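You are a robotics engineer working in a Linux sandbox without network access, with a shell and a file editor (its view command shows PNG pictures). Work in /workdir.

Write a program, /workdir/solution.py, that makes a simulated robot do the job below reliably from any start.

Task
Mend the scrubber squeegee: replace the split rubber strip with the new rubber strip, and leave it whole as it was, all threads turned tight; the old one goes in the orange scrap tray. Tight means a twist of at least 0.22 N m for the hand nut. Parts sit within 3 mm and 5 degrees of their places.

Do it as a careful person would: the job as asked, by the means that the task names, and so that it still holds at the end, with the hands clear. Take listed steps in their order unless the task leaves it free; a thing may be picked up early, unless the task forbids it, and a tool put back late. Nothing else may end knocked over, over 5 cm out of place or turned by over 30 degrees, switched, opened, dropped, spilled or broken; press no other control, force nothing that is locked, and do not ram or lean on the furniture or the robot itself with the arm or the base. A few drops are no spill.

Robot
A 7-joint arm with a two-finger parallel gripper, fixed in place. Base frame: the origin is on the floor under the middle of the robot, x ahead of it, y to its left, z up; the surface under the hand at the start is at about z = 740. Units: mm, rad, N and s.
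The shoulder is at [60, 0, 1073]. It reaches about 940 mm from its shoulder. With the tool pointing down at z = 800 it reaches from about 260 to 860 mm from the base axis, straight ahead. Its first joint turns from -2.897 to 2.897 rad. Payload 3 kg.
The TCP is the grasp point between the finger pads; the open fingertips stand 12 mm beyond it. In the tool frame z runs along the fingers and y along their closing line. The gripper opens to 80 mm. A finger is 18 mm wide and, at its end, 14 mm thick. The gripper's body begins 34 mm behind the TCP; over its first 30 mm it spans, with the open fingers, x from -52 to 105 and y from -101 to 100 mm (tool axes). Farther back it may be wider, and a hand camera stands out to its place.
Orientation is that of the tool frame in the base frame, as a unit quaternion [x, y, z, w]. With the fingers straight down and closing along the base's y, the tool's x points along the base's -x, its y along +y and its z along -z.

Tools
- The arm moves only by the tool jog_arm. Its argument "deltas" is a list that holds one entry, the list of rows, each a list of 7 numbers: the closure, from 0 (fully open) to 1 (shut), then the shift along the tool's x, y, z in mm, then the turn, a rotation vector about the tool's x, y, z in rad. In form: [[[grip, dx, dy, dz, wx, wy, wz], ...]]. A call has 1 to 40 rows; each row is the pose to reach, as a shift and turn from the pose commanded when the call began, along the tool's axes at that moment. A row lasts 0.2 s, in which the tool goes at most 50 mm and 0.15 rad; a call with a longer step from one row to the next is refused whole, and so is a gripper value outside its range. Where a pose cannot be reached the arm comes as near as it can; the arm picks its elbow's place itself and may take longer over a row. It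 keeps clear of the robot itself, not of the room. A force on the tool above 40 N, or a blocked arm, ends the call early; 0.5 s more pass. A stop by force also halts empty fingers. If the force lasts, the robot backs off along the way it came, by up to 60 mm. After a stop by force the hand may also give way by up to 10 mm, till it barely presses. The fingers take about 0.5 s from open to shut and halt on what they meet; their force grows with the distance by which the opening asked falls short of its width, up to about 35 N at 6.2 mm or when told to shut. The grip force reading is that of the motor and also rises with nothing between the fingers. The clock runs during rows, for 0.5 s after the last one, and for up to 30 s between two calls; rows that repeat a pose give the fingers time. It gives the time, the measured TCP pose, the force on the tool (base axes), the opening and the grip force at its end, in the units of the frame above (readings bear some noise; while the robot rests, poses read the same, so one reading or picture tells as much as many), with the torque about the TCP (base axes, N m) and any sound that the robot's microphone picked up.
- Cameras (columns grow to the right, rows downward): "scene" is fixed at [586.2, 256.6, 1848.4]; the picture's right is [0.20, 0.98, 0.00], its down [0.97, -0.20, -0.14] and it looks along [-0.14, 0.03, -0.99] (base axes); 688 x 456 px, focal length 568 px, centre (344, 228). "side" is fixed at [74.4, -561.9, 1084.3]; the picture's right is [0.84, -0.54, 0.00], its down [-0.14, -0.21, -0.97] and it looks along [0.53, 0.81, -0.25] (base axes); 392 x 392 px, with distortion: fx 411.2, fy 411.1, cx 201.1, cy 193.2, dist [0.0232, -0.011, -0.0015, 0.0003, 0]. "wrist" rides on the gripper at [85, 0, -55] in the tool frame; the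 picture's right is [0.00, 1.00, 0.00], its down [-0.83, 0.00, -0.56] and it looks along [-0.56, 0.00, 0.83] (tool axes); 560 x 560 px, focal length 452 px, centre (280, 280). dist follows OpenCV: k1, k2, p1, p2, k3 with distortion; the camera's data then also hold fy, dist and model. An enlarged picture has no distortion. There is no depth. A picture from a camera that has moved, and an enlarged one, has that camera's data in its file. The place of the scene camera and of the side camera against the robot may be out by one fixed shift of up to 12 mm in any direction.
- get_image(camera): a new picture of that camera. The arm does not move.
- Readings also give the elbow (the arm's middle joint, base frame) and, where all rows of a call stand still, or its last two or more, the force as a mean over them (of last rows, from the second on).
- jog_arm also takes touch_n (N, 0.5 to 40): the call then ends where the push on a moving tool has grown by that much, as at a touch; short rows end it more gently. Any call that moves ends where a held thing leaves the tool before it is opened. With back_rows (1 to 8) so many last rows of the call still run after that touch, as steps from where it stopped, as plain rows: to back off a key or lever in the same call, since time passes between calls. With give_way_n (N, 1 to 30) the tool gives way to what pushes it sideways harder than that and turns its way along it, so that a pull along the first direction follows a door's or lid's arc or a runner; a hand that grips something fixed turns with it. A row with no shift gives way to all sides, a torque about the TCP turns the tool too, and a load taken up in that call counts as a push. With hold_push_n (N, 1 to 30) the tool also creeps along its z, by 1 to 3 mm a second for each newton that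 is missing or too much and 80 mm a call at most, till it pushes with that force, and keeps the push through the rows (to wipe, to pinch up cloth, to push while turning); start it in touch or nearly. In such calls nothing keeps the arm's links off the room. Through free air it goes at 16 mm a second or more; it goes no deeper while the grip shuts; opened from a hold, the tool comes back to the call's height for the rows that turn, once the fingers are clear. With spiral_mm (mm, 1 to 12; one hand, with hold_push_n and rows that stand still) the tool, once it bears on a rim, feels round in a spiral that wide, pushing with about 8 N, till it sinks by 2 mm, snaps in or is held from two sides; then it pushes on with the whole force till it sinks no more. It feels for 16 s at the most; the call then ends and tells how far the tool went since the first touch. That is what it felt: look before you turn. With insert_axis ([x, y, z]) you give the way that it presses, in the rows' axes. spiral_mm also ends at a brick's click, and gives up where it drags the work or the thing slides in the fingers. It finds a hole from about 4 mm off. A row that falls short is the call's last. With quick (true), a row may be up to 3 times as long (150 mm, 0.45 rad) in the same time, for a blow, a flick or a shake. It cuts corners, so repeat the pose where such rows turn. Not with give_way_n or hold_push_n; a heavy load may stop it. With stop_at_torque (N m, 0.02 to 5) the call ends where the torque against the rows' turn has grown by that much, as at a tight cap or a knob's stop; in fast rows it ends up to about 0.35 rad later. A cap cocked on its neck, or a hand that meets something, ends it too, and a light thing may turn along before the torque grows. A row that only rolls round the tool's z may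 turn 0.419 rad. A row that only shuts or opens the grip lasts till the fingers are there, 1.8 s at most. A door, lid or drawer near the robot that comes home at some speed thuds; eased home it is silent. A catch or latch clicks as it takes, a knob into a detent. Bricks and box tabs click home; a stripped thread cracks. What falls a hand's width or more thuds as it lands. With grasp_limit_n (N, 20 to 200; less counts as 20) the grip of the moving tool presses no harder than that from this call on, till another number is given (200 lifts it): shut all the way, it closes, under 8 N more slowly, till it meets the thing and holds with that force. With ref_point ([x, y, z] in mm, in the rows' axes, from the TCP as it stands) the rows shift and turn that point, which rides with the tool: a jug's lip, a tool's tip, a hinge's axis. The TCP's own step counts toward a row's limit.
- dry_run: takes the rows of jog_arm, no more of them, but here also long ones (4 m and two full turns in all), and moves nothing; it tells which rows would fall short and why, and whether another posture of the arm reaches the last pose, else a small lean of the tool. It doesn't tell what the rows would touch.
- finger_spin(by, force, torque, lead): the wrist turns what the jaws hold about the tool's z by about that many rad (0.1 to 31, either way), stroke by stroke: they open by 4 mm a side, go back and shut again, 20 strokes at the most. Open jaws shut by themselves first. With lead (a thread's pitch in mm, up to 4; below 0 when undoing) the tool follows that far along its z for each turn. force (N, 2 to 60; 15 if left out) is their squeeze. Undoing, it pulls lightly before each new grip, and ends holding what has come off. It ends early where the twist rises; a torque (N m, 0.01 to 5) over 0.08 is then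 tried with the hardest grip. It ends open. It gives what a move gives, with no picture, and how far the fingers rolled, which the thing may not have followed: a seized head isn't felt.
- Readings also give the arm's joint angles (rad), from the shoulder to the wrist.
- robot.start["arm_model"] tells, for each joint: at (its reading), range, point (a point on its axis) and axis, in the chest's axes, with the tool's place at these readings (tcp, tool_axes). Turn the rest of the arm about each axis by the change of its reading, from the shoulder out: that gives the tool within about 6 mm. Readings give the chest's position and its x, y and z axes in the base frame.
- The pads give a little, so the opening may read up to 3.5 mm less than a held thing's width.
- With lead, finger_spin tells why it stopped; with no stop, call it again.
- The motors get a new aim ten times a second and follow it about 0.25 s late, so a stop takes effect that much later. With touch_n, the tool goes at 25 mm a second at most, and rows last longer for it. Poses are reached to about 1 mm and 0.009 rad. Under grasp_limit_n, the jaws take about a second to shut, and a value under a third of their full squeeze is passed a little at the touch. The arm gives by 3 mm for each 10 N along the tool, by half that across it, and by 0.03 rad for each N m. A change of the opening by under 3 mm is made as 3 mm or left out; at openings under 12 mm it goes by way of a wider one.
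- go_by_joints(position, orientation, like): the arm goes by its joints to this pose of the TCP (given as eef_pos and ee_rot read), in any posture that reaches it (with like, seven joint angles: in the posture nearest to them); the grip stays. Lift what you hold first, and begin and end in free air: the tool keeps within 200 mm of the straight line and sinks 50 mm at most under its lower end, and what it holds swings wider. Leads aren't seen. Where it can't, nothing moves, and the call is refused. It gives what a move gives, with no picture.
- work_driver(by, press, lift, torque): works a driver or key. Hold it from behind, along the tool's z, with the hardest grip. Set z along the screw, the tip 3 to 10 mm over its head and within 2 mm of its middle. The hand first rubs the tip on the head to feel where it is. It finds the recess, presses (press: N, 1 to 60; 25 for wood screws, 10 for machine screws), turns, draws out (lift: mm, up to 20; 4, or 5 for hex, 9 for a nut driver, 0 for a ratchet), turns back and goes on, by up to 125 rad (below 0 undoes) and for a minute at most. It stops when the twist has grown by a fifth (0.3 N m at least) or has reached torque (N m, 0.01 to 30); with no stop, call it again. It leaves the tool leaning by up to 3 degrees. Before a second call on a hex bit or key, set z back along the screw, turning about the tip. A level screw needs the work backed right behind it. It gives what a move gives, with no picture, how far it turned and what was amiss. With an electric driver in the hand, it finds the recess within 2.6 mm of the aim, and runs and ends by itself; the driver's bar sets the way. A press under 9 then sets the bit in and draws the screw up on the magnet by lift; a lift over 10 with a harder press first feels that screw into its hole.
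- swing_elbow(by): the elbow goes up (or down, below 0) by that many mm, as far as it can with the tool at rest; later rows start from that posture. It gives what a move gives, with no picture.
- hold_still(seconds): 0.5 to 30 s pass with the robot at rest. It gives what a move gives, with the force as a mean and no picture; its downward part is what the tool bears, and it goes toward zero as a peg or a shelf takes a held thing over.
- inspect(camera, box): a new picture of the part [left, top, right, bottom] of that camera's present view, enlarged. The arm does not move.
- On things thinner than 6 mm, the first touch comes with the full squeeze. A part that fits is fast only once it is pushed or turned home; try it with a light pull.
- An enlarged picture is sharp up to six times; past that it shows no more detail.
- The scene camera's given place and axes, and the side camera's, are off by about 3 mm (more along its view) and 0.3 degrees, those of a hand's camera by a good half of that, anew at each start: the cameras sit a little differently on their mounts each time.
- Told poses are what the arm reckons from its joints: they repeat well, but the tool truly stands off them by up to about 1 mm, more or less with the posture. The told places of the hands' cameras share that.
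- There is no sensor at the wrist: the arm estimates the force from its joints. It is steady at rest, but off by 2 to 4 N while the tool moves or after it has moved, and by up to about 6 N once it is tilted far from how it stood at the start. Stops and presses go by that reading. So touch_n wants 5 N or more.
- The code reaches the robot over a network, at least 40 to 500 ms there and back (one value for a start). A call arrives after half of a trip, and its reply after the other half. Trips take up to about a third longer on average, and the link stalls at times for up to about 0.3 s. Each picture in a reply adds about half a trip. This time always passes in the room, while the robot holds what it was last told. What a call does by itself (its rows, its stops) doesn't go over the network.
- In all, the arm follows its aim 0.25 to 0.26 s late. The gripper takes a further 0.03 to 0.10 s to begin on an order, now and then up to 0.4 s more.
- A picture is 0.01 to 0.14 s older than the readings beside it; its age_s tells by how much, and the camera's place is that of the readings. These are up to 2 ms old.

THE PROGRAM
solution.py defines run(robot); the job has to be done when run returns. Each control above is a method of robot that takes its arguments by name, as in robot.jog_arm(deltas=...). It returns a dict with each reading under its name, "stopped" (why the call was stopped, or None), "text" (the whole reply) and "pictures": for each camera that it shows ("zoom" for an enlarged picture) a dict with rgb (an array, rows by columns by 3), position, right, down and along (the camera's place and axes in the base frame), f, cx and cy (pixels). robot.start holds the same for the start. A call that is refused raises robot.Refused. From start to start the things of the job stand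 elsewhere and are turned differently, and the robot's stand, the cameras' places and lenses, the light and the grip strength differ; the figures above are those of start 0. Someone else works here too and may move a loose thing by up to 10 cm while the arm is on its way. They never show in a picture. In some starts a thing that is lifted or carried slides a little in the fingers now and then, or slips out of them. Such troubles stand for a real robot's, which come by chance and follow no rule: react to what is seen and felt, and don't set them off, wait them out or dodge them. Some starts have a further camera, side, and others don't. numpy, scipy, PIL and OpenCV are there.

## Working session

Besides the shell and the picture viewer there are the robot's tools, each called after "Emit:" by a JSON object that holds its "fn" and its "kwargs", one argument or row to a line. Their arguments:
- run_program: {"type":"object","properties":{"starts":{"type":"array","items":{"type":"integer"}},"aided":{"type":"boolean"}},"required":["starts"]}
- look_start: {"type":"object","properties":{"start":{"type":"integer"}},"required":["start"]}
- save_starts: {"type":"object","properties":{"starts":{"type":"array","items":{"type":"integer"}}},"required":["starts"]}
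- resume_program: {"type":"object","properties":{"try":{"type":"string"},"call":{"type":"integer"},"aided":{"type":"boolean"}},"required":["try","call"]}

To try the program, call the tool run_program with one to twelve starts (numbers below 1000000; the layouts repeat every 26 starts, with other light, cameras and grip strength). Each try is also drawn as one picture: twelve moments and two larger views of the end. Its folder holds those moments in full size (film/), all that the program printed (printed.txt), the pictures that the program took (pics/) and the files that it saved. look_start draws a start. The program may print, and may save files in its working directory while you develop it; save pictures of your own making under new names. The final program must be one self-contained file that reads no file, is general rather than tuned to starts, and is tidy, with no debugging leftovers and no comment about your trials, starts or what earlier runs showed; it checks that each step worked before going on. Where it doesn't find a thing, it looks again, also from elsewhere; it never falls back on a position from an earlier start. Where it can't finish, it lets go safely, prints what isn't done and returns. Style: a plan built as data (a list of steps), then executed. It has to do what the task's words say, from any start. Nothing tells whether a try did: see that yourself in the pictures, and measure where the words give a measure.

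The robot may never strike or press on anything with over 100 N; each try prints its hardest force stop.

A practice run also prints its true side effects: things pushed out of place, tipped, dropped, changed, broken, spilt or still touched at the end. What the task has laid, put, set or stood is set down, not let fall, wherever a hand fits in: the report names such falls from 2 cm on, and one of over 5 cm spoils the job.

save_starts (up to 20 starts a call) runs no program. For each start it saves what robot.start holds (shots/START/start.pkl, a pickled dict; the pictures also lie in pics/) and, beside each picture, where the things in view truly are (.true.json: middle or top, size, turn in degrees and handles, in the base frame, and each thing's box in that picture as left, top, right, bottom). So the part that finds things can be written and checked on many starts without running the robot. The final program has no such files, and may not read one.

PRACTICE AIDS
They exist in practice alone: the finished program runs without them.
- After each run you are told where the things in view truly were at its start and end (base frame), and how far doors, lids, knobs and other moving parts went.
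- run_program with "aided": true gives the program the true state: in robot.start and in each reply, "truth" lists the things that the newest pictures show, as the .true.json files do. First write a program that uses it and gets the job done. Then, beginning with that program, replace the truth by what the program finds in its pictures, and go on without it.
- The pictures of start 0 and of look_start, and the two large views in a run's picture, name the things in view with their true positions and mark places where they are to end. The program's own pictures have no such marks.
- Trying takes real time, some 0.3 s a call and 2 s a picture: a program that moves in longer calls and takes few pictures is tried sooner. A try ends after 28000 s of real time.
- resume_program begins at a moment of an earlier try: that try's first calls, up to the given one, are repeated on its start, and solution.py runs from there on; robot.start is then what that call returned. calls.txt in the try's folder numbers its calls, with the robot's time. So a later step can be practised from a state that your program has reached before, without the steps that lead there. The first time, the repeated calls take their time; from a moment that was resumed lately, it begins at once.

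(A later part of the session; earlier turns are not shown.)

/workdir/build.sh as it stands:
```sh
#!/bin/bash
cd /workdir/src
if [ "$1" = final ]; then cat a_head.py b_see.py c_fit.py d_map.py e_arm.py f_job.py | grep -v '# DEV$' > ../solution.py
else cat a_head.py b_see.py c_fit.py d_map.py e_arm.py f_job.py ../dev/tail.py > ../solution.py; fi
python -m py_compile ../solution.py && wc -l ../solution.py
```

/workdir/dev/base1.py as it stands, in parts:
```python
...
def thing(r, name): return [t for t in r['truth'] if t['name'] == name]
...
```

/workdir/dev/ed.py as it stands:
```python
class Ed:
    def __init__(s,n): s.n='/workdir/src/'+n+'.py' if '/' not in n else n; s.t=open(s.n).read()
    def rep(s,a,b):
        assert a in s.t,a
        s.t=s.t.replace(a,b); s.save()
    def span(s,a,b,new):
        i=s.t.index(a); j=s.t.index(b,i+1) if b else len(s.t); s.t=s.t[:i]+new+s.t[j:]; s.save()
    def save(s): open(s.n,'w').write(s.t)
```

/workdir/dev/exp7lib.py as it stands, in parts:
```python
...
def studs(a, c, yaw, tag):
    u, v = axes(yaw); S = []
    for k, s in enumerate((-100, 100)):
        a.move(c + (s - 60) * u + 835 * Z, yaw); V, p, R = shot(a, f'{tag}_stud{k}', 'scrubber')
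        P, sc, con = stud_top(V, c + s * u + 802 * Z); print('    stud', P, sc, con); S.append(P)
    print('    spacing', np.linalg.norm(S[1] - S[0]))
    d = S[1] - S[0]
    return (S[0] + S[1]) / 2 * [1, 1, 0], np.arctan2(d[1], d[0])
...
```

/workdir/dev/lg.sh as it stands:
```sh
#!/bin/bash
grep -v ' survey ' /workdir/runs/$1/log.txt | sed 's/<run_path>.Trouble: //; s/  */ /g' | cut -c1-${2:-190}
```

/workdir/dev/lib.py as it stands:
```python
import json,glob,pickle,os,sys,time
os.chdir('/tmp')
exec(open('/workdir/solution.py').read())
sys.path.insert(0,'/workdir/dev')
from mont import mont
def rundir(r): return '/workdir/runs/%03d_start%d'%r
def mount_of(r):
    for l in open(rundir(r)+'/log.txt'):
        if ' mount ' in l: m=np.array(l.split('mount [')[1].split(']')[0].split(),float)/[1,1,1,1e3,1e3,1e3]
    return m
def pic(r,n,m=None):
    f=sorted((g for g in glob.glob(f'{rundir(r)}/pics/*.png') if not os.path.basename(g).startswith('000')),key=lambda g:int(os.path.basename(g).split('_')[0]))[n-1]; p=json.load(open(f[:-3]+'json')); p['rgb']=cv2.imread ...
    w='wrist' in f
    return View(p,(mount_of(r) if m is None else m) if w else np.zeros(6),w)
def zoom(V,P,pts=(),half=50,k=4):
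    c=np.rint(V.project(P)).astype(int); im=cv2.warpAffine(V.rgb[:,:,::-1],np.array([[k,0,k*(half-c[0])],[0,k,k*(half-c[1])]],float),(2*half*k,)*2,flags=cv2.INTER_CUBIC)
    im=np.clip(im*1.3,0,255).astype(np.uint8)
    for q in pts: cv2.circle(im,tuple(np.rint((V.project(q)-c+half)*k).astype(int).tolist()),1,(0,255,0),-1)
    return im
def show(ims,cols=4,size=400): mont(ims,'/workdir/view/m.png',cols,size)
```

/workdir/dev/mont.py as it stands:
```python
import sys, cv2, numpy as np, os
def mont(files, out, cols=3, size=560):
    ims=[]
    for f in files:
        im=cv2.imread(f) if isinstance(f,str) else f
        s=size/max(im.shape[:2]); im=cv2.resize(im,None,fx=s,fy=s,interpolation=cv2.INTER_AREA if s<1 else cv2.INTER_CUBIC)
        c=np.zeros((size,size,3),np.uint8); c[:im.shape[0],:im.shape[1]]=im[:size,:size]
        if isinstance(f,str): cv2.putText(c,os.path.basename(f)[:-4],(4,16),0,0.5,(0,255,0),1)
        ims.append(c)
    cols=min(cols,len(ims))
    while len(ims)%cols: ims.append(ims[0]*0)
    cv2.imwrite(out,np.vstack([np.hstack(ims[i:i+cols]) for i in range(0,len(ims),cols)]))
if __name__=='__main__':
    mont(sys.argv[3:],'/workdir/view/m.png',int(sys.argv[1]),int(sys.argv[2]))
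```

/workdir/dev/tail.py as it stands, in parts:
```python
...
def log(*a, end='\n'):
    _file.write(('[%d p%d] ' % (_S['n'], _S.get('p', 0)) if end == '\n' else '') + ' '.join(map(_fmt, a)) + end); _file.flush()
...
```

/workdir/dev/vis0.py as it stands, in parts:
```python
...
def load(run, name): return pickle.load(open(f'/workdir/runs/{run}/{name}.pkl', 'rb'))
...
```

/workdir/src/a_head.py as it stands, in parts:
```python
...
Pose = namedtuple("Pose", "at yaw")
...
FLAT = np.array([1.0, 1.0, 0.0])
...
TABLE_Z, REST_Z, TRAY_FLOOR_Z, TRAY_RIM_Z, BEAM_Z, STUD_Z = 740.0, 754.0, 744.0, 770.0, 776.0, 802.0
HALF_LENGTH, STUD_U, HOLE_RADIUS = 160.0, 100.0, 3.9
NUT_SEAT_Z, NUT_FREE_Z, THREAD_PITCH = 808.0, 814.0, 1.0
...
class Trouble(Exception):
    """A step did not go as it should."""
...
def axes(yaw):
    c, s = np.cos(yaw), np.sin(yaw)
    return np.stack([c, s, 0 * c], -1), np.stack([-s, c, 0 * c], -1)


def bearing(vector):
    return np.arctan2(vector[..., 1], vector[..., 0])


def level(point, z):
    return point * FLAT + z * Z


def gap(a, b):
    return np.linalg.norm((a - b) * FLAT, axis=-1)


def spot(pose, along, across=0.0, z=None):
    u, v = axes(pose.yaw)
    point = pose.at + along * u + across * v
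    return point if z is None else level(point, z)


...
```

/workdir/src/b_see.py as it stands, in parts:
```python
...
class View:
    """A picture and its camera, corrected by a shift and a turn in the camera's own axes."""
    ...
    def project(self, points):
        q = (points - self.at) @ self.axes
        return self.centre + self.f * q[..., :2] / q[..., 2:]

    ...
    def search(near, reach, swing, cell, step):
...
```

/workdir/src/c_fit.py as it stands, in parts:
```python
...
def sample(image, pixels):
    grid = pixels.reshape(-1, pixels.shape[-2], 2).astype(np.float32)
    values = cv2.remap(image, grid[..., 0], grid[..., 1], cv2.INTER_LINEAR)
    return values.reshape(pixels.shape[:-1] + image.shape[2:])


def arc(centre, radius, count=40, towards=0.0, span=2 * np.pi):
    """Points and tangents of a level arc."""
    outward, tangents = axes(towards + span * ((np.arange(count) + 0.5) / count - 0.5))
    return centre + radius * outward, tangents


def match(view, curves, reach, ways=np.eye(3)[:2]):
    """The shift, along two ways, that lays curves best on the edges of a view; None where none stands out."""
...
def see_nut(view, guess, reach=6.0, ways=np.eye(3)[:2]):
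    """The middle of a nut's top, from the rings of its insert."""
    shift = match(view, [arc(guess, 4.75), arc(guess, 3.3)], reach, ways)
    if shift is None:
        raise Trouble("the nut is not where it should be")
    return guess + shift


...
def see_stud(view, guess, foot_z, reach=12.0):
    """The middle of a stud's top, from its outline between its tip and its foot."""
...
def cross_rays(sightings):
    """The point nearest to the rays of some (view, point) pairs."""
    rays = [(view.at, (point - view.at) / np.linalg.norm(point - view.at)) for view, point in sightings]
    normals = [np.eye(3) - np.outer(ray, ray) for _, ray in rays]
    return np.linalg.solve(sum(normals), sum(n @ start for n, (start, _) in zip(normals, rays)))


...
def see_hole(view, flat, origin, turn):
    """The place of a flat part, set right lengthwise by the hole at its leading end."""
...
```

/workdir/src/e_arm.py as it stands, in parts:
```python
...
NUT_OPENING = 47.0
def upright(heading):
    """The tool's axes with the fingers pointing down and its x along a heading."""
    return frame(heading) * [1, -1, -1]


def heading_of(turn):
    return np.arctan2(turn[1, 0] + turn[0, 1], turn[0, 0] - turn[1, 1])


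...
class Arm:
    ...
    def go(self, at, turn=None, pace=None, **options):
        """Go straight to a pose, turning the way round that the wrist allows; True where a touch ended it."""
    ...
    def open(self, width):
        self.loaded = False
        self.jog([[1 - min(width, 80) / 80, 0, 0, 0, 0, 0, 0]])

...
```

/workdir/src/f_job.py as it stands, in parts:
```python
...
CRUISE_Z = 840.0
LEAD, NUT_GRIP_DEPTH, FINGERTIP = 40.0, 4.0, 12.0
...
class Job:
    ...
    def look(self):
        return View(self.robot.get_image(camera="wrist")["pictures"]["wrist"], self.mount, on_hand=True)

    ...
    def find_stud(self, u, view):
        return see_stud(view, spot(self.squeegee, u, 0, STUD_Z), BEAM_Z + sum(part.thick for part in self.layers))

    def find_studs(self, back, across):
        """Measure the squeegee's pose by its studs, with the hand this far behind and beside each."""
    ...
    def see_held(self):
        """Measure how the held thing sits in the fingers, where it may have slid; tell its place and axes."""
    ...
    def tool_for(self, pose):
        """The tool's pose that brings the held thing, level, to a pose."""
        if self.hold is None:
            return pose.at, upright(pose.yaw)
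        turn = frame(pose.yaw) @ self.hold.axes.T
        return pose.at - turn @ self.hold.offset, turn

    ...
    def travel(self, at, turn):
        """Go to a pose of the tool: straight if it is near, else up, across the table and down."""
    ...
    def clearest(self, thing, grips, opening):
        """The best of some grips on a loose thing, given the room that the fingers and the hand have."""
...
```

```bash
cd /workdir; dev/lg.sh 023_start11 200 | sed -n '/lay the new strip/,$p' | head -90
```

```text
[203 p43] STEP lay the new strip on the studs
[211 p45] near new strip [535.7 505.91 759. ] -196.68 0.98
[211 p45] grip cost 0.00
[214 p46] flat [535.45 505.2 758.78] [163.23 0.08] [49 49 49 49]
[214 p46] grip cost 0.00
[219 p46] T in hand new rubber strip [-39.96 0.32 2.01 0. ]
[220 p47] held new strip [-39.89 -7.26 -0.55] [-0.12 0.15 -0.23]
[225 p49] studs [[478.66 310.76 802. ] [421.19 122.24 802. ]] 197.09
[225 p49] TROUBLE the studs are not where they should be < carry_out lay_on find_studs match [0.56 3.65]
[230 p50] held new strip [-39.85 -7.26 -0.55] [-0.1 0.15 -0.23]
[232 p50] set down short -0.09
[242 p52] near new strip [536.98 506.83 758.78] 163.23 0.98
[242 p52] grip cost 0.00
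[245 p53] flat [536.13 505.96 758.85] [163.03 -0.05] [48 48 49 49]
[245 p53] grip cost 0.00
[251 p54] held new strip [-40.53 -7.5 -1.29] [ 0.09 -0.16 0.04]
[256 p56] studs [[477.12 309.94 802. ] [420.21 118.6 802. ]] 199.63
[258 p57] held new strip [-40.45 -7.66 -1.42] [-0.1 -0.25 0.07]
[258 p57] miss 1.27 [[ 1.21 -0.4 21.07] [ 0.82 -0.28 20.47]] -0.12
[260 p58] held new strip [-40.41 -7.68 -1.49] [-0.13 -0.29 0.09]
[260 p58] miss 1.19 [[ 1.15 0.29 0.88] [ 0.74 0.42 -0.02]] -0.12
[262 p59] held new strip [-40.45 -7.69 -1.52] [-0.12 -0.31 0.09]
[262 p59] miss 0.68 [[-0.14 -0.03 0.76] [-0.67 0.13 -0.14]] -0.16
[265 p60] threading 4.94 0.24
[265 p60] TROUBLE the new strip does not go over the studs < carry_out lay_on match [0.75 9.48]
[270 p61] held new strip [-40.49 -7.5 -1.27] [-0.03 -0.13 0.02]
[272 p61] set down short -0.07
[282 p63] near new strip [537.39 506.64 758.85] 162.69 0.98
[282 p63] grip cost 0.00
[285 p64] flat [536.52 506.71 758.75] [162.85 0.04] [49 49 49 49]
[285 p64] grip cost 0.00
[289 p64] T strip rest [540. 517. 747. 162. 0.]
[291 p65] held new strip [-39.64 -7.51 -1.32] [-0. 0.04 0.08]
[296 p67] studs [[478.17 313.99 802. ] [419.49 118.31 802. ]] 204.29
[296 p67] TROUBLE the studs are not where they should be < carry_out lay_on find_studs match [0.59 3.91]
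[301 p68] held new strip [-39.64 -7.51 -1.32] [0.1 0.04 0.08]
[303 p68] set down short -0.24
[313 p70] near new strip [538.06 508.32 758.75] 162.85 0.98
[313 p70] grip cost 0.00
[316 p71] flat [537.36 507.47 759.07] [162.85 -0.07] [48 48 48 48]
[316 p71] grip cost 0.00
[322 p72] held new strip [-39.9 -7.58 -0.58] [-0.07 0.52 0.2 ]
[324 p72] STOP INJECT [455.2 401.6 832.7] [-0.1 0.5 -0.7]
[324 p72] T in hand new rubber strip [-47.44 -0.23 83.22 2. ]
[324 p72] TROUBLE the part slipped out of the fingers < carry_out lay_on find_studs travel go jog match [ 0.82 10.18]
[325 p72] T new rubber strip [ 487. 438. 750. -135. 2.]
[333 p74] near new strip [493.59 434.42 745. ] -135.37 0.96
[333 p74] rough [493.85 434.16 752.66] [-135.37 1.49] [83 83 80 84]
[333 p74] grip cost 0.00
[335 p75] flat [492.46 433.12 752.29] [-135.35 1.25] [70 71 71 71]
[335 p75] grip cost 218.31
[341 p75] T in hand new rubber strip [59.98 -0.07 3.07 2. ]
[342 p76] TROUBLE there is no free spot on the table < carry_out lay_on park free_spot match [0. 0.]
[348 p77] set down short -1.40
[349 p77] T new rubber strip [540. 516. 756. 163. 0.]
[358 p79] near new strip [537.96 509.4 759.07] 162.51 0.98
[358 p79] grip cost 0.00
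[361 p80] flat [537.74 508.82 758.86] [162.57 -0.06] [48 49 49 49]
[361 p80] grip cost 0.00
[366 p80] T in hand new rubber strip [-40.3 0.14 1.41 0. ]
[367 p81] held new strip [-40.04 -7.53 -0.95] [0.13 0.26 0.04]
[372 p83] studs [[478.19 313.99 802. ] [420.29 118.47 802. ]] 203.91
[372 p83] TROUBLE the studs are not where they should be < carry_out lay_on find_studs match [0.57 3.88]
[377 p84] held new strip [-40.13 -7.46 -1.12] [ 0.04 0.13 -0.02]
[379 p84] set down short -0.29
[389 p86] near new strip [538.34 510.72 758.86] 162.57 0.98
[389 p86] grip cost 0.00
[392 p87] flat [537.95 509.76 759.08] [162.64 -0.02] [49 49 48 48]
[392 p87] grip cost 0.00
[398 p88] held new strip [-40.28 -7.49 -0.81] [0.1 0.13 0.06]
[400 p88] STOP INJECT [459.8 414.2 833. ] [ 1.6 1.1 -0.8]
[400 p88] T in hand new rubber strip [-46.15 3.64 83.25 2. ]
[400 p88] TROUBLE the part slipped out of the fingers < carry_out lay_on find_studs travel go jog match [0.82 9.97]
[401 p88] T new rubber strip [ 491. 449. 750. -139. 2.]
[409 p90] near new strip [496.26 444.8 745. ] -139.49 0.96
[409 p90] rough [496.9 444.04 752.85] [-139.46 1.36] [79 84 80 84]
[409 p90] grip cost 0.00
[411 p91] flat [496.06 443.31 752.18] [-139.46 1.44] [71 71 71 71]
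[411 p91] grip cost 175.25
[415 p91] T strip rest [538. 522. 747. 162. 0.]
[416 p91] T in hand new rubber strip [20.38 0.3 2.89 2. ]
[417 p92] TROUBLE there is no free spot on the table < carry_out lay_on park free_spot match [0. 0.]
[419 p92] STOP INJECT [533.2 486.8 840.2] [ 1.7 0.8 -2. ]
[419 p92] T in hand new rubber strip [27.44 -7.44 85.86 1. ]
[420 p92] T new rubber strip [ 509. 474. 754. -163. 1.]
[421 p92] END
```

```bash
cd /workdir; dev/lg.sh 023_start10 230 | sed -n '/screw the second/,$p' | head -70; sed -n '35,40p' runs/023_start10/calls.txt | cut -c1-260;  dev/lg.sh 023_start13 200 | grep -B6 -A2 'T scrubber' | cut -c1-160
```

```text
[500 p95] STEP screw the second hand nut on tight
[508 p97] near second hand nut [ 8.03 612.09 757. ] 0.00 0.88
[510 p98] nut [ 7.21 612.05 757. ] [ 7.02 612.06 757.56]
[510 p98] grip cost 0.00
[517 p100] held second hand nut [-0.47 0.13 -3.88] [0.07 0.14 0. ]
[519 p100] STOP INJECT [ 74.2 667.2 840.4] [-0.4 0.4 0.4]
[519 p100] T in hand hand nut [-3.02 0.98 92.4 0. ]
[519 p100] TROUBLE the part slipped out of the fingers < carry_out screw_on_nut set_on_stud look_from travel go jog match [1.18 9.87]
[520 p100] T hand nut [ 71. 667. 748. -92. 0.]
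[531 p103] dropped nut [ 71.36 666.85 749.64] [-0.74 -0.99 8.06]
[533 p104] near second hand nut [ 71.36 667.85 756.64] 0.00 0.88
[535 p105] nut [ 70.6 666.13 756.64] [ 70.29 666.08 757.62]
[537 p106] near second hand nut [ 71.29 667.08 757.62] 0.00 0.88
[539 p107] nut [ 70.31 666.18 757.62] [ 70.32 666.28 757.33]
[539 p107] grip cost 0.54
[547 p108] T in hand hand nut [-1.08 -0.01 4.5 0. ]
[548 p109] held second hand nut [-1.24 0.16 -3.48] [0.11 0.02 0. ]
[550 p109] STOP INJECT [ 85. 677.4 840.2] [-1.8 -0.3 1. ]
[550 p109] T in hand hand nut [-1.67 -0.39 92.2 0. ]
[550 p109] TROUBLE the part slipped out of the fingers < carry_out screw_on_nut set_on_stud look_from travel go jog match [ 1.28 10.42]
[551 p109] T hand nut [ 85. 679. 748. -10. 0.]
[562 p112] dropped nut [ 85.37 678.51 749.16] [-0.98 -1.05 8.5 ]
[564 p113] near second hand nut [ 85.37 679.51 756.16] 0.00 0.88
[566 p114] nut [ 84.59 678.31 756.16] [ 84.42 678.08 757.21]
[568 p115] near second hand nut [ 85.42 679.08 757.21] 0.00 0.88
[570 p116] nut [ 84.3 677.92 757.21] [ 84.11 678.02 757.47]
[570 p116] grip cost 398.21
[578 p117] T in hand hand nut [-1.64 0.23 4.7 0. ]
[579 p118] held second hand nut [-0.87 0.16 -3.58] [ 0.12 -0.11 -0. ]
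[584 p120] held second hand nut [-0.87 0.16 -3.58] [ 0.12 -0.11 -0. ]
[584 p120] miss 1.32 [[-0.82 -1.04 21.02]] -0.17
[586 p121] held second hand nut [-0.87 0.16 -3.58] [ 0.12 -0.11 -0. ]
[586 p121] miss 1.11 [[-0.8 -0.77 1.13]] -0.15
[588 p122] held second hand nut [-0.87 0.16 -3.58] [ 0.12 -0.11 -0. ]
[588 p122] miss 0.14 [[-0.12 -0.07 0.95]] -0.16
[590 p123] held second hand nut [-0.87 0.2 -3.52] [ 0.12 -0.11 -0. ]
[590 p123] nut short 0.00 [140.08 717.8 814.79]
[610 p123] T scrubber squeegee [244. 714. 771. -10. 0.]
[610 p123] T new rubber strip [239. 692. 778. -9. 0.]
[610 p123] T clamp bar [241. 700. 786. -9. 0.]
[610 p123] T hand nut [340. 684. 799. -30. 0.]
[610 p123] T squeegee leaflet [483. 747. 873. -46. 0.]
[611 p123] STOP stopped in row 4: the held thing left the tool; the commanded pose is now the measured one [140.3 719.2 803.7] [ 0.9 -1.2 0.5]
[611 p123] TROUBLE stopped in row 4: the held thing left the tool; the commanded pose is now the measured one < carry_out screw_on_nut spin_and_see spin screw jog match [ 1.41 11.79]
[621 p125] near second hand nut [138.71 715.85 808. ] 0.00 0.87
[623 p126] nut [141.29 717.49 808. ] [141.54 718. 809.86]
[623 p126] grip cost 0.00
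[635 p128] nut top [140.51 716.9 808.46] [141.5 717.8 804.4]
-0.17/0.0 -0.14/0.0 -0.04/0.0 -0.16/0.0 -0.11/0.0 -0.08/0.0 0.06/0.0 0.05/0.0 -0.06/0.0 -0.01/0.0 -0.14/0.0 -0.10/0.0 -0.25/0.0 0.01/0.0 -0.07/0.0 -0.09/0.3 -0.21/0.0 -0.03/0.0 0.07/0.0 -0.14/0.3 -0.23/0.3 [659 p128] T scrubber sq
0.03/0.0 -0.19/0.3 [661 p128] T clamp bar [238. 701. 786. -10. 0.]
-0.06/0.0 0.01/0.0 0.01/0.3 -0.17/0.0 -0.12/0.3 -0.20/0.3 [667 p128] T new rubber strip [236. 693. 778. -10. 0.]
0.28/0.3 0.20/0.3 0.51/0.3 0.49/0.3 [670 p128] 
 tight -0.09 0.46
[674 p129] near second hand nut [139.71 716.85 808. ] 0.00 0.86
[676 p130] nut [138.39 716.89 808. ] [138.38 717.08 807.92]
[676 p130] STEP stand clear
[680 p131] END
35 53.8 s jog_arm
36 57.1 s jog_arm
37 58.0 s jog_arm
38 59.2 s jog_arm
39 60.7 s jog_arm
40 61.8 s jog_arm
[474 p112] T hand nut [199. 606. 752. 177. 17.]
[474 p112] TROUBLE the part slipped out of the fingers < carry_out screw_on_nut set_on_stud look_from travel go jog match [1.16 9.82]
[486 p115] dropped nut [196.33 605.31 760.98] [ 0.95 0.38 -0.24]
[488 p116] near second hand nut [198.33 606.31 767.98] 0.00 0.82
[490 p117] nut [196.11 604.73 767.98] [197.67 605.73 759.76]
[490 p117] grip cost 2452.24
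[495 p117] T scrubber squeegee [347. 545. 777. -40. 5.]
[495 p117] T new rubber strip [334. 529. 786. -40. 5.]
[495 p117] T clamp bar [338. 535. 793. -40. 5.]
[495 p117] T in hand hand nut [-0.64 -0.35 3.8 14. ]
[496 p118] held second hand nut [-0.39 0.07 -2.88] [ 0.22 0.04 -0.16]
[496 p118] park [163.99 555.66 755. ] -130.29 60.75
[497 p118] T scrubber squeegee [349. 551. 771. -44. 0.]
[497 p118] T new rubber strip [335. 536. 778. -44. 0.]
[497 p118] T clamp bar [339. 541. 786. -43. 0.]
```

```bash
cd /workdir; cat > /tmp/a.py <<'E'
exec(open('/workdir/dev/lib.py').read())
r=(23,11)
ims=[]
for n,P in ((48,[478.66,310.76,802]),(49,[421.19,122.24,802]),(55,[477.12,309.94,802]),(56,[420.21,118.6,802]),(66,[478.17,313.99,802]),(67,[419.49,118.31,802])):
    V=pic(r,n); P=np.array(P,float)
    ims.append(zoom(V,P,[P,P-26*Z],half=90,k=3))
ims+= [pic(r,n).rgb[:,:,::-1].astype(np.uint8) for n in (48,49,60)]
show(ims,3,450)
E
python /tmp/a.py; grep -h 'studs \[' runs/023_start11/log.txt | head -3;  grep -h 'T scrub' runs/023_start11/log.txt
```

```text
[157 p34]   studs [[477.7 313.63 802. ] [420.72 122.09 802. ]] 199.84
[180 p39]   studs [[478.04 313.43 802. ] [420.79 122.11 802. ]] 199.70
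[225 p49]   studs [[478.66 310.76 802. ] [421.19 122.24 802. ]] 197.09
```

View /workdir/view/m.png

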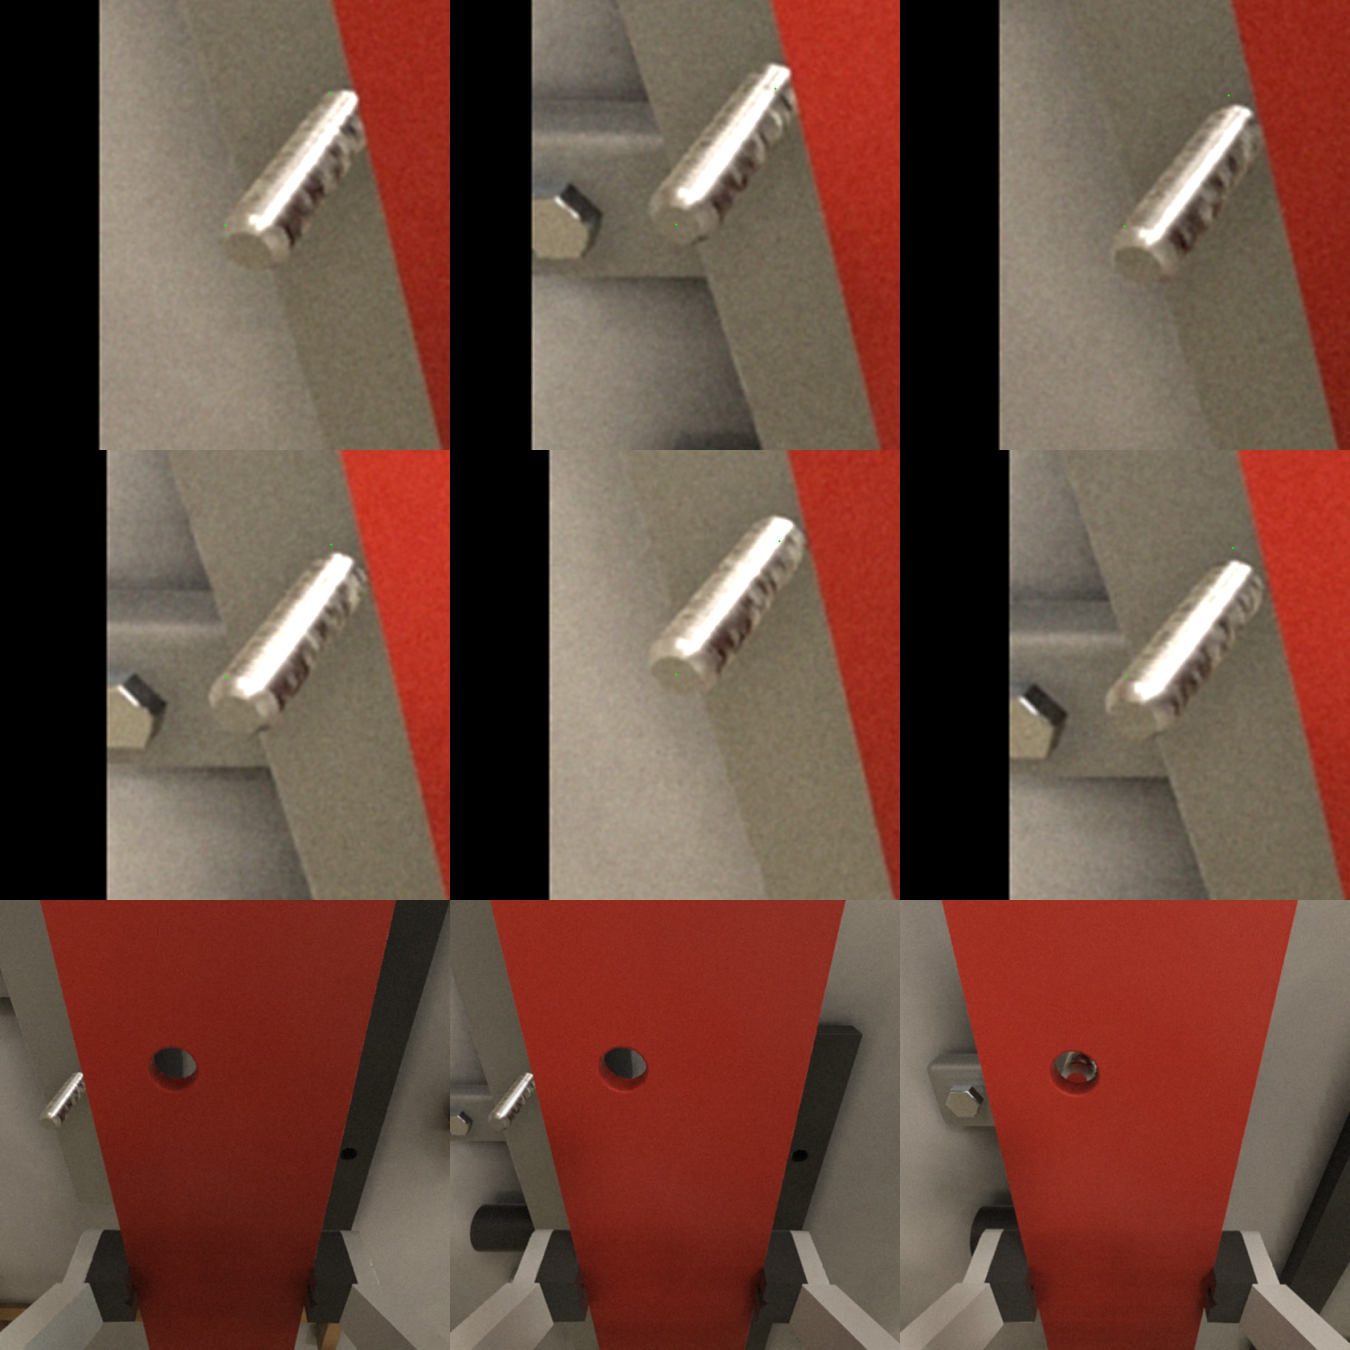

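```bash
cd /workdir; cat > dev/t20.py <<'E'
exec(open('/workdir/dev/lib.py').read())
import re
cases=[]
for d in sorted(glob.glob('/workdir/runs/0*')):
    m=re.match(r'.*/(\d+)_start(\d+)',d); r=(int(m[1]),int(m[2]))
    if r[0]<15 or not os.path.exists(d+'/log.txt'): continue
    foot=None
    for l in open(d+'/log.txt'):
        if 'STEP' in l: foot=791 if 'take off the clamp' in l else 781 if ('scrap' in l or 'lay the clamp' in l) else 776
        m=re.search(r'\[(\d+) p(\d+)\] +studs \[\[(.*?)\] \[(.*?)\]\] (\S+)',l)
        if m:
            try: Vs=[pic(r,int(m[2])-1+k) for k in (0,1)]
            except Exception as e: continue
            cases.append((r,int(m[2]),foot,[(V.picture,mount_of(r)) for V in Vs],[np.array(m[k].split(),float) for k in (3,4)],float(m[5])))
pickle.dump(cases,open('/workdir/dev/studs.pkl','wb')); print(len(cases))
E
python dev/t20.py; cat > dev/t21.py <<'E'
exec(open('/workdir/dev/lib.py').read())
cases=pickle.load(open('/workdir/dev/studs.pkl','rb'))
def maps(view,guess,foot_z,reach=7,step=0.3,centre=np.zeros(3)):
    away, length = bearing(guess - view.at), guess[2] - foot_z
    depths = np.arange(1.5, length, 0.8)[:, None]
    def fl(sides): return [(guess + side * axes(away)[1] - depths * Z, np.tile(Z, (len(depths), 1))) for side in sides]
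    ends = [arc(guess, 2.0, 20), arc(guess - Z, 3.0, 30, away, np.pi), arc(guess - length * Z, 3.0, 20, away + np.pi, np.pi)]
    points, tangents = (np.vstack(part) for part in zip(*(ends+fl((-3,3)))))
    along = view.project(points + 0.01 * tangents) - view.project(points); along /= np.linalg.norm(along, axis=1, keepdims=True)
    scale = view.f / np.linalg.norm(points.mean(0) - view.at); n=int(reach/step)
    soft = cv2.GaussianBlur(np.sqrt(view.rgb), (0, 0), max(0.8, 0.7 * step * scale))
    shifts = centre+step * np.mgrid[-n:n + 1, -n:n + 1].reshape(2, -1).T @ np.eye(3)[:2]
    GX,GY=(cv2.Scharr(soft, -1, *order, scale=1 / 32) for order in ((1, 0), (0, 1)))
    px=view.project(points + shifts[:, None]); gx,gy=sample(GX,px),sample(GY,px)
    across = np.linalg.norm(gx * along[:, 1:] - gy * along[:, :1], axis=-1); lengthwise = np.linalg.norm(gx * along[:, :1] + gy * along[:, 1:], axis=-1)
    e=np.sqrt(np.maximum(across - lengthwise, 0)).mean(1)
    G=np.sqrt(np.sqrt((GX**2+GY**2).sum(-1)))
    ins=np.vstack([p for p,_ in fl((-2.2,2.2))]); out=np.vstack([p for p,_ in fl((-4.2,4.2))+[arc(guess - Z, 4.5, 20, away, np.pi)]])
    return shifts,e,sample(G,view.project(ins+shifts[:,None])).mean(1),sample(G,view.project(out+shifts[:,None])).mean(1)
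res=[]
for r,p,foot,Vs,tops,g in cases:
    res.append([maps(View(pc,m,True),t,foot) for (pc,m),t in zip(Vs,tops)])
pickle.dump(res,open('/tmp/studmaps.pkl','wb'))
E
time python dev/t21.py; cat > /tmp/b.py <<'E'
import pickle,numpy as np
np.set_printoptions(precision=2,suppress=True,linewidth=200)
cases=pickle.load(open('/workdir/dev/studs.pkl','rb')); res=pickle.load(open('/tmp/studmaps.pkl','rb'))
for a,b in ((0,0),(0,0.5),(0,1),(0.3,0.6),(0.5,0.5),(0.5,1),(1,1)):
    rows=[]
    for c,rr in zip(cases,res):
        T=[];M=[]
        for t,(sh,e,i,o) in zip(c[4],rr):
            s=e+a*i-b*o; k=s.argmax(); far=np.linalg.norm(sh-sh[k],axis=1)>1.5
            T.append(t+sh[k]); M.append((s[k]-s[far].max())/(s[k]-np.median(s)))
        rows.append((c[2],np.linalg.norm(T[0]-T[1])-200,min(M),max(np.linalg.norm(T[k]-c[4][k]) for k in (0,1)),*c[0]))
    rows=np.array(rows); print(a,b,[(f,'gap',np.abs(rows[rows[:,0]==f,1]).max().round(2),'margin',np.percentile(rows[rows[:,0]==f,2],[0,10,50]),(rows[rows[:,0]==f,3]>0.7).sum()) for f in (776,781,791)])
E
python /tmp/b.py | sed 's/np.float64//g; s/array//g; s/np.int64//g'
```

```text
105
0 0 [(776, 'gap', (4.29), 'margin', ([0.  , 0.04, 0.17]), (1)), (781, 'gap', (0.84), 'margin', ([0.35, 0.38, 0.41]), (0)), (791, 'gap', (0.65), 'margin', ([0.55, 0.59, 0.62]), (0))]
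0 0.5 [(776, 'gap', (0.46), 'margin', ([0.14, 0.2 , 0.33]), (5)), (781, 'gap', (0.84), 'margin', ([0.39, 0.41, 0.44]), (0)), (791, 'gap', (0.65), 'margin', ([0.61, 0.64, 0.66]), (0))]
0 1 [(776, 'gap', (0.46), 'margin', ([0.23, 0.27, 0.31]), (5)), (781, 'gap', (0.84), 'margin', ([0.41, 0.43, 0.45]), (0)), (791, 'gap', (0.65), 'margin', ([0.58, 0.6 , 0.63]), (0))]
0.3 0.6 [(776, 'gap', (0.46), 'margin', ([0.17, 0.26, 0.31]), (5)), (781, 'gap', (0.84), 'margin', ([0.37, 0.39, 0.43]), (0)), (791, 'gap', (0.65), 'margin', ([0.55, 0.57, 0.6 ]), (0))]
0.5 0.5 [(776, 'gap', (0.46), 'margin', ([0.1 , 0.23, 0.29]), (5)), (781, 'gap', (0.84), 'margin', ([0.3 , 0.35, 0.4 ]), (0)), (791, 'gap', (0.65), 'margin', ([0.45, 0.47, 0.5 ]), (0))]
0.5 1 [(776, 'gap', (0.46), 'margin', ([0.2 , 0.22, 0.26]), (5)), (781, 'gap', (0.84), 'margin', ([0.3 , 0.38, 0.41]), (0)), (791, 'gap', (0.65), 'margin', ([0.48, 0.49, 0.52]), (0))]
1 1 [(776, 'gap', (0.46), 'margin', ([0.09, 0.13, 0.2 ]), (5)), (781, 'gap', (0.84), 'margin', ([0.04, 0.09, 0.19]), (3)), (791, 'gap', (0.65), 'margin', ([0.18, 0.23, 0.28]), (0))]
real	0m11.403s
user	0m10.532s
sys	0m1.487s
```

```bash
cd /workdir; python - <<'E'
import re
t=open('dev/t21.py').read()
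t=t.replace("""    return shifts,e,sample(G,view.project(ins+shifts[:,None])).mean(1),sample(G,view.project(out+shifts[:,None])).mean(1)""",
"""    O=[]
    for w in (3.7,4.0,4.5,5.0):
        out=np.vstack([p for p,_ in fl((-w,w))+[arc(guess - Z, w, 30, away, np.pi)]]); O.append(sample(G,view.project(out+shifts[:,None])).mean(1))
    out=arc(guess - length*Z, 4.2, 20, away+np.pi, np.pi)[0]; O.append(sample(G,view.project(out+shifts[:,None])).mean(1))
    out=arc(guess, 1.0, 20)[0]; O.append(sample(G,view.project(out+shifts[:,None])).mean(1))
    return shifts,e,np.array(O)""")
open('dev/t22.py','w').write(t)
E
python dev/t22.py; cat > /tmp/b.py <<'E'
import pickle,numpy as np
np.set_printoptions(precision=2,suppress=True,linewidth=200)
cases=pickle.load(open('/workdir/dev/studs.pkl','rb')); res=pickle.load(open('/tmp/studmaps.pkl','rb'))
for w in ([1,0,0,0,0,0],[0,1,0,0,0,0],[0,0,1,0,0,0],[0,0,0,1,0,0],[0,.8,0,0,0,0],[0,.7,0,0,.2,0],[0,.7,0,0,0,.2],[0,.7,0,0,.15,.15],[0,.8,0,0,.2,.3],[0,1.3,0,0,0,0]):
    rows=[]
    for c,rr in zip(cases,res):
        T=[];M=[];Q=[]
        for t,(sh,e,O) in zip(c[4],rr):
            s=e-np.array(w)@O; k=s.argmax(); far=np.linalg.norm(sh-sh[k],axis=1)>1.5
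            T.append(t+sh[k]); M.append((s[k]-s[far].max())/(s[k]-np.median(s))); Q.append((e[k],e[k]/np.median(e)))
        rows.append((c[2],np.linalg.norm(T[0]-T[1])-200,min(M),max(np.linalg.norm(T[k]-c[4][k]) for k in (0,1)),*np.min(Q,0)))
    rows=np.array(rows); print(w,[(f,np.percentile(rows[rows[:,0]==f,2],[0,10,50]),(rows[rows[:,0]==f,3]>0.7).sum()) for f in (776,781,791)],rows[:,4:].min(0))
E
python /tmp/b.py | sed 's/np.float64//g; s/array//g; s/np.int64//g'
```

```text
[1, 0, 0, 0, 0, 0] [(776, ([0.26, 0.29, 0.34]), (5)), (781, ([0.38, 0.45, 0.53]), (0)), (791, ([0.64, 0.67, 0.72]), (0))] [0.52 2.35]
[0, 1, 0, 0, 0, 0] [(776, ([0.26, 0.28, 0.34]), (5)), (781, ([0.43, 0.45, 0.46]), (0)), (791, ([0.58, 0.61, 0.64]), (0))] [0.52 2.35]
[0, 0, 1, 0, 0, 0] [(776, ([0.24, 0.28, 0.32]), (5)), (781, ([0.4 , 0.42, 0.46]), (0)), (791, ([0.58, 0.6 , 0.63]), (0))] [0.52 2.35]
[0, 0, 0, 1, 0, 0] [(776, ([0.1 , 0.22, 0.32]), (5)), (781, ([0.32, 0.35, 0.4 ]), (0)), (791, ([0.52, 0.56, 0.61]), (0))] [0.52 2.35]
[0, 0.8, 0, 0, 0, 0] [(776, ([0.25, 0.3 , 0.34]), (5)), (781, ([0.43, 0.45, 0.48]), (0)), (791, ([0.6 , 0.62, 0.65]), (0))] [0.52 2.35]
[0, 0.7, 0, 0, 0.2, 0] [(776, ([0.2 , 0.27, 0.34]), (5)), (781, ([0.39, 0.4 , 0.44]), (0)), (791, ([0.67, 0.69, 0.73]), (0))] [0.52 2.35]
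[0, 0.7, 0, 0, 0, 0.2] [(776, ([0.27, 0.35, 0.39]), (5)), (781, ([0.46, 0.49, 0.53]), (0)), (791, ([0.66, 0.68, 0.71]), (0))] [0.52 2.35]
[0, 0.7, 0, 0, 0.15, 0.15] [(776, ([0.25, 0.37, 0.43]), (5)), (781, ([0.43, 0.47, 0.51]), (0)), (791, ([0.73, 0.74, 0.76]), (0))] [0.52 2.35]
[0, 0.8, 0, 0, 0.2, 0.3] [(776, ([0.31, 0.42, 0.46]), (5)), (781, ([0.45, 0.5 , 0.56]), (0)), (791, ([0.74, 0.75, 0.77]), (0))] [0.52 2.35]
[0, 1.3, 0, 0, 0, 0] [(776, ([0.23, 0.26, 0.31]), (5)), (781, ([0.4 , 0.42, 0.44]), (0)), (791, ([0.56, 0.59, 0.61]), (0))] [0.52 2.35]
```

```bash
cd /workdir/src; PYTHONPATH=../dev python - <<'E'
from ed import Ed
a=Ed('a_head')
a.rep('''    """A step did not go as it should."""
''','''    """A step did not go as it should."""


class Unseen(Trouble):
    """A picture does not show what it should."""
''')
c=Ed('c_fit')
c.t=c.t.replace('raise Trouble','raise Unseen'); c.save()
c.span('def match(','def see_nut(','''def match(view, curves, reach, ways=np.eye(3)[:2], calm=None):
    """The shift, along two ways, that lays curves on the edges of a view and calm points off them; None if none does."""
    points, tangents = (np.vstack(part) for part in zip(*curves))
    along = view.project(points + 0.01 * tangents) - view.project(points)
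    along /= np.linalg.norm(along, axis=1, keepdims=True)
    scale = view.f / np.linalg.norm(points.mean(0) - view.at)

    def search(start, step, n, calm=None):
        soft = cv2.GaussianBlur(np.sqrt(view.rgb), (0, 0), max(0.8, 0.7 * step * scale))
        slopes = [cv2.Scharr(soft, -1, *order, scale=1 / 32) for order in ((1, 0), (0, 1))]
        shifts = start + step * np.mgrid[-n:n + 1, -n:n + 1].reshape(2, -1).T @ ways
        gx, gy = (sample(slope, view.project(points + shifts[:, None])) for slope in slopes)
        across = np.linalg.norm(gx * along[:, 1:] - gy * along[:, :1], axis=-1)
        lengthwise = np.linalg.norm(gx * along[:, :1] + gy * along[:, 1:], axis=-1)
        edges, unrest = np.sqrt(np.maximum(across - lengthwise, 0)).mean(1), 0.0
        if calm is not None:
            unrest = sample(np.linalg.norm(np.dstack(slopes), axis=-1) ** 0.5, view.project(calm + shifts[:, None])).mean(1)
        best = np.argmax(edges - 1.2 * unrest)
        return shifts[best], edges[best], np.median(edges)

    shift, strength, usual = search(np.zeros(3), 0.3, int(reach / 0.3), calm)
    match.last = (strength, strength / max(usual, 1e-6))  # DEV
    return search(shift, 0.04, 10)[0] if strength > max(0.3, usual * (3.5 if calm is None else 2.0)) else None


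''')
c.span('def see_stud(','def cross_rays(','''def see_stud(view, guess, foot_z, reach=12.0):
    """The middle of a stud's top, from its outline between its tip and its foot, which has no edges just outside."""
    away, length = bearing(guess - view.at), guess[2] - foot_z
    depths = np.arange(1.5, length, 0.8)[:, None]

    def contour(radius, face):
        flanks = [(guess + side * axes(away)[1] - depths * Z, np.tile(Z, (len(depths), 1))) for side in (-radius, radius)]
        return flanks + [face, arc(guess - Z, radius, 30, away, np.pi), arc(guess - length * Z, radius, 20, away + np.pi, np.pi)]

    calm = np.vstack([points for points, _ in contour(4.1, arc(guess, 1.0, 30))])
    shift = match(view, contour(3.0, arc(guess, 2.0, 20)), reach, calm=calm)
    if shift is None:
        raise Unseen("the stud is not where it should be")
    return guess + shift


''')
j=Ed('f_job')
j.span('    def find_studs(','    def see_held(','''    def find_studs(self, back, across):
        """Measure the squeegee's pose by its studs, with the hand about this far behind and beside each."""
        for behind in (back, back + 15, back - 15):
            views = []
            for u in (-STUD_U, STUD_U):
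                self.travel(spot(self.squeegee, u - behind, across, CRUISE_Z - 10), self.tool_for(self.squeegee)[1])
                views.append(self.look())
            with suppress(Unseen):
                tops = [self.find_stud(u, view) for u, view in zip((-STUD_U, STUD_U), views)]
                log("  studs", tops, gap(*tops))  # DEV
                if abs(gap(*tops) - 2 * STUD_U) < 1.3:
                    self.squeegee = Pose(level(np.mean(tops, axis=0), TABLE_Z), bearing(tops[1] - tops[0]))
                    return
        raise Unseen("the studs are not where they should be")

''')
j.rep("self.find_studs(30, -flat.back + flat.front - 5)","self.find_studs(30, flat.front - flat.back - 7)")
j.rep('''        with suppress(*[Trouble] * (flat in self.dropped)):
            at = see_hole(low, flat, at, turn)
''','''        try:
            at = see_hole(low, flat, at, turn)
        except Unseen:
            if flat not in self.dropped:
                raise
''')
j.rep('''        with suppress(Trouble):
            self.see_held()''','''        with suppress(Unseen):
            self.see_held()''')
for s in ('the squeegee, the new strip and the tray are not all','the {thing.name} is not where it was','the look at the {nut.name}','the look at the {flat.name}'):
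    for q in ('"','f"'):
        j.t=j.t.replace('raise Trouble('+q+s,'raise Unseen('+q+s)
j.save()
# grip floor
j.rep('''def nut_grips(top, heading, slant=0.0):''','''def on_stud(top):
    """The tool's place for turning a nut on its stud, with the fingertips clear of the bar."""
    return level(top, max(top[2] - NUT_GRIP_DEPTH, LOWEST_ON_STUD))


def nut_grips(top, heading, slant=0.0):''')
j.rep('''        at, turn = self.clearest(nut, nut_grips(top, heading), (NUT_OPENING + 2) * (nut in self.loose))
''','''        at, turn = on_stud(top), upright(heading)
        if nut in self.loose:
            at, turn = self.clearest(nut, nut_grips(top, heading), NUT_OPENING + 2)
''')
j.rep("self.arm.go(top - NUT_GRIP_DEPTH * Z, upright(heading_of(self.arm.aim_axes)))","self.arm.go(on_stud(top), upright(heading_of(self.arm.aim_axes)))")
j.rep("see_nut(view, view.tool_at + NUT_GRIP_DEPTH * Z)))","see_nut(view, view.tool_at + NUT_GRIP_DEPTH * Z, 7.0, view.tool_axes.T[1:])))")
e=Ed('e_arm')
e.rep("NUT_OPENING = 47.0","NUT_OPENING, LOWEST_ON_STUD = 47.0, NUT_SEAT_Z - 1.0")
e.rep("rise = THREAD_PITCH * angle / (2 * np.pi)","sink = min(THREAD_PITCH * angle / (2 * np.pi), self.aim_at[2] - LOWEST_ON_STUD)")
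e.rep("share * rise","share * sink")
E
cd ..; ./build.sh; cat > dev/t23.py <<'E'
exec(open('/workdir/dev/lib.py').read())
cases=pickle.load(open('/workdir/dev/studs.pkl','rb'))
rng=np.random.default_rng(0); G=[];S=[]
for r,p,foot,Vs,tops,g in cases:
    T=[]
    for (pc,m),t in zip(Vs,tops):
        try: T.append(see_stud(View(pc,m,True),t+rng.uniform(-7,7,3)*FLAT,foot)); S.append(match.last)
        except Unseen: print('unseen',r,p,match.last); T.append(t)
    d=max(gap(a,b) for a,b in zip(T,tops)); G.append((foot,gap(*T)-200,d))
    if d>0.4 or abs(gap(*T)-200)>0.7: print(r,p,foot,T[0],T[1],gap(*T),d)
G=np.array(G); print([(f,G[G[:,0]==f,1].mean(),G[G[:,0]==f,1].std()) for f in (776,781,791)],np.min(S,0))
E
time python dev/t23.py
```

```text
1399 ../solution.py
(17, 5) 30 791 [ 95.02 593.15 802.  ] [200.1  423.82 802.  ] 199.286582823967 0.042077282366855054
(21, 6) 35 781 [167.93 637.21 802.  ] [297.73 483.96 802.  ] 200.8350036567542 0.037001687889308764
(23, 10) 52 776 [138.17 717.85 802.  ] [258.16 557.67 802.  ] 200.13305437247098 3.8815661738808847
(23, 11) 49 776 [478.19 313.67 802.  ] [421.1 122.2 802. ] 199.8026770207416 2.9492650732618517
(23, 11) 56 776 [478.24 313.85 802.  ] [421.4  122.42 802.  ] 199.6869395857449 4.065885927599259
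(23, 11) 67 776 [478.19 314.   802.  ] [421.4  122.43 802.  ] 199.81465111448614 4.539888948161045
(23, 11) 83 776 [478.19 313.99 802.  ] [421.53 122.2  802.  ] 199.9877147327603 3.931016126389517
[(776, np.float64(-0.018278260320449553), np.float64(0.18083546172055223)), (781, np.float64(-0.08428902844462187), np.float64(0.24485863263850424)), (791, np.float64(-0.06284993023655261), np.float64(0.24684855178107598))] [0.53 3.74]
real	0m34.372s
user	0m32.401s
sys	0m3.270s
```

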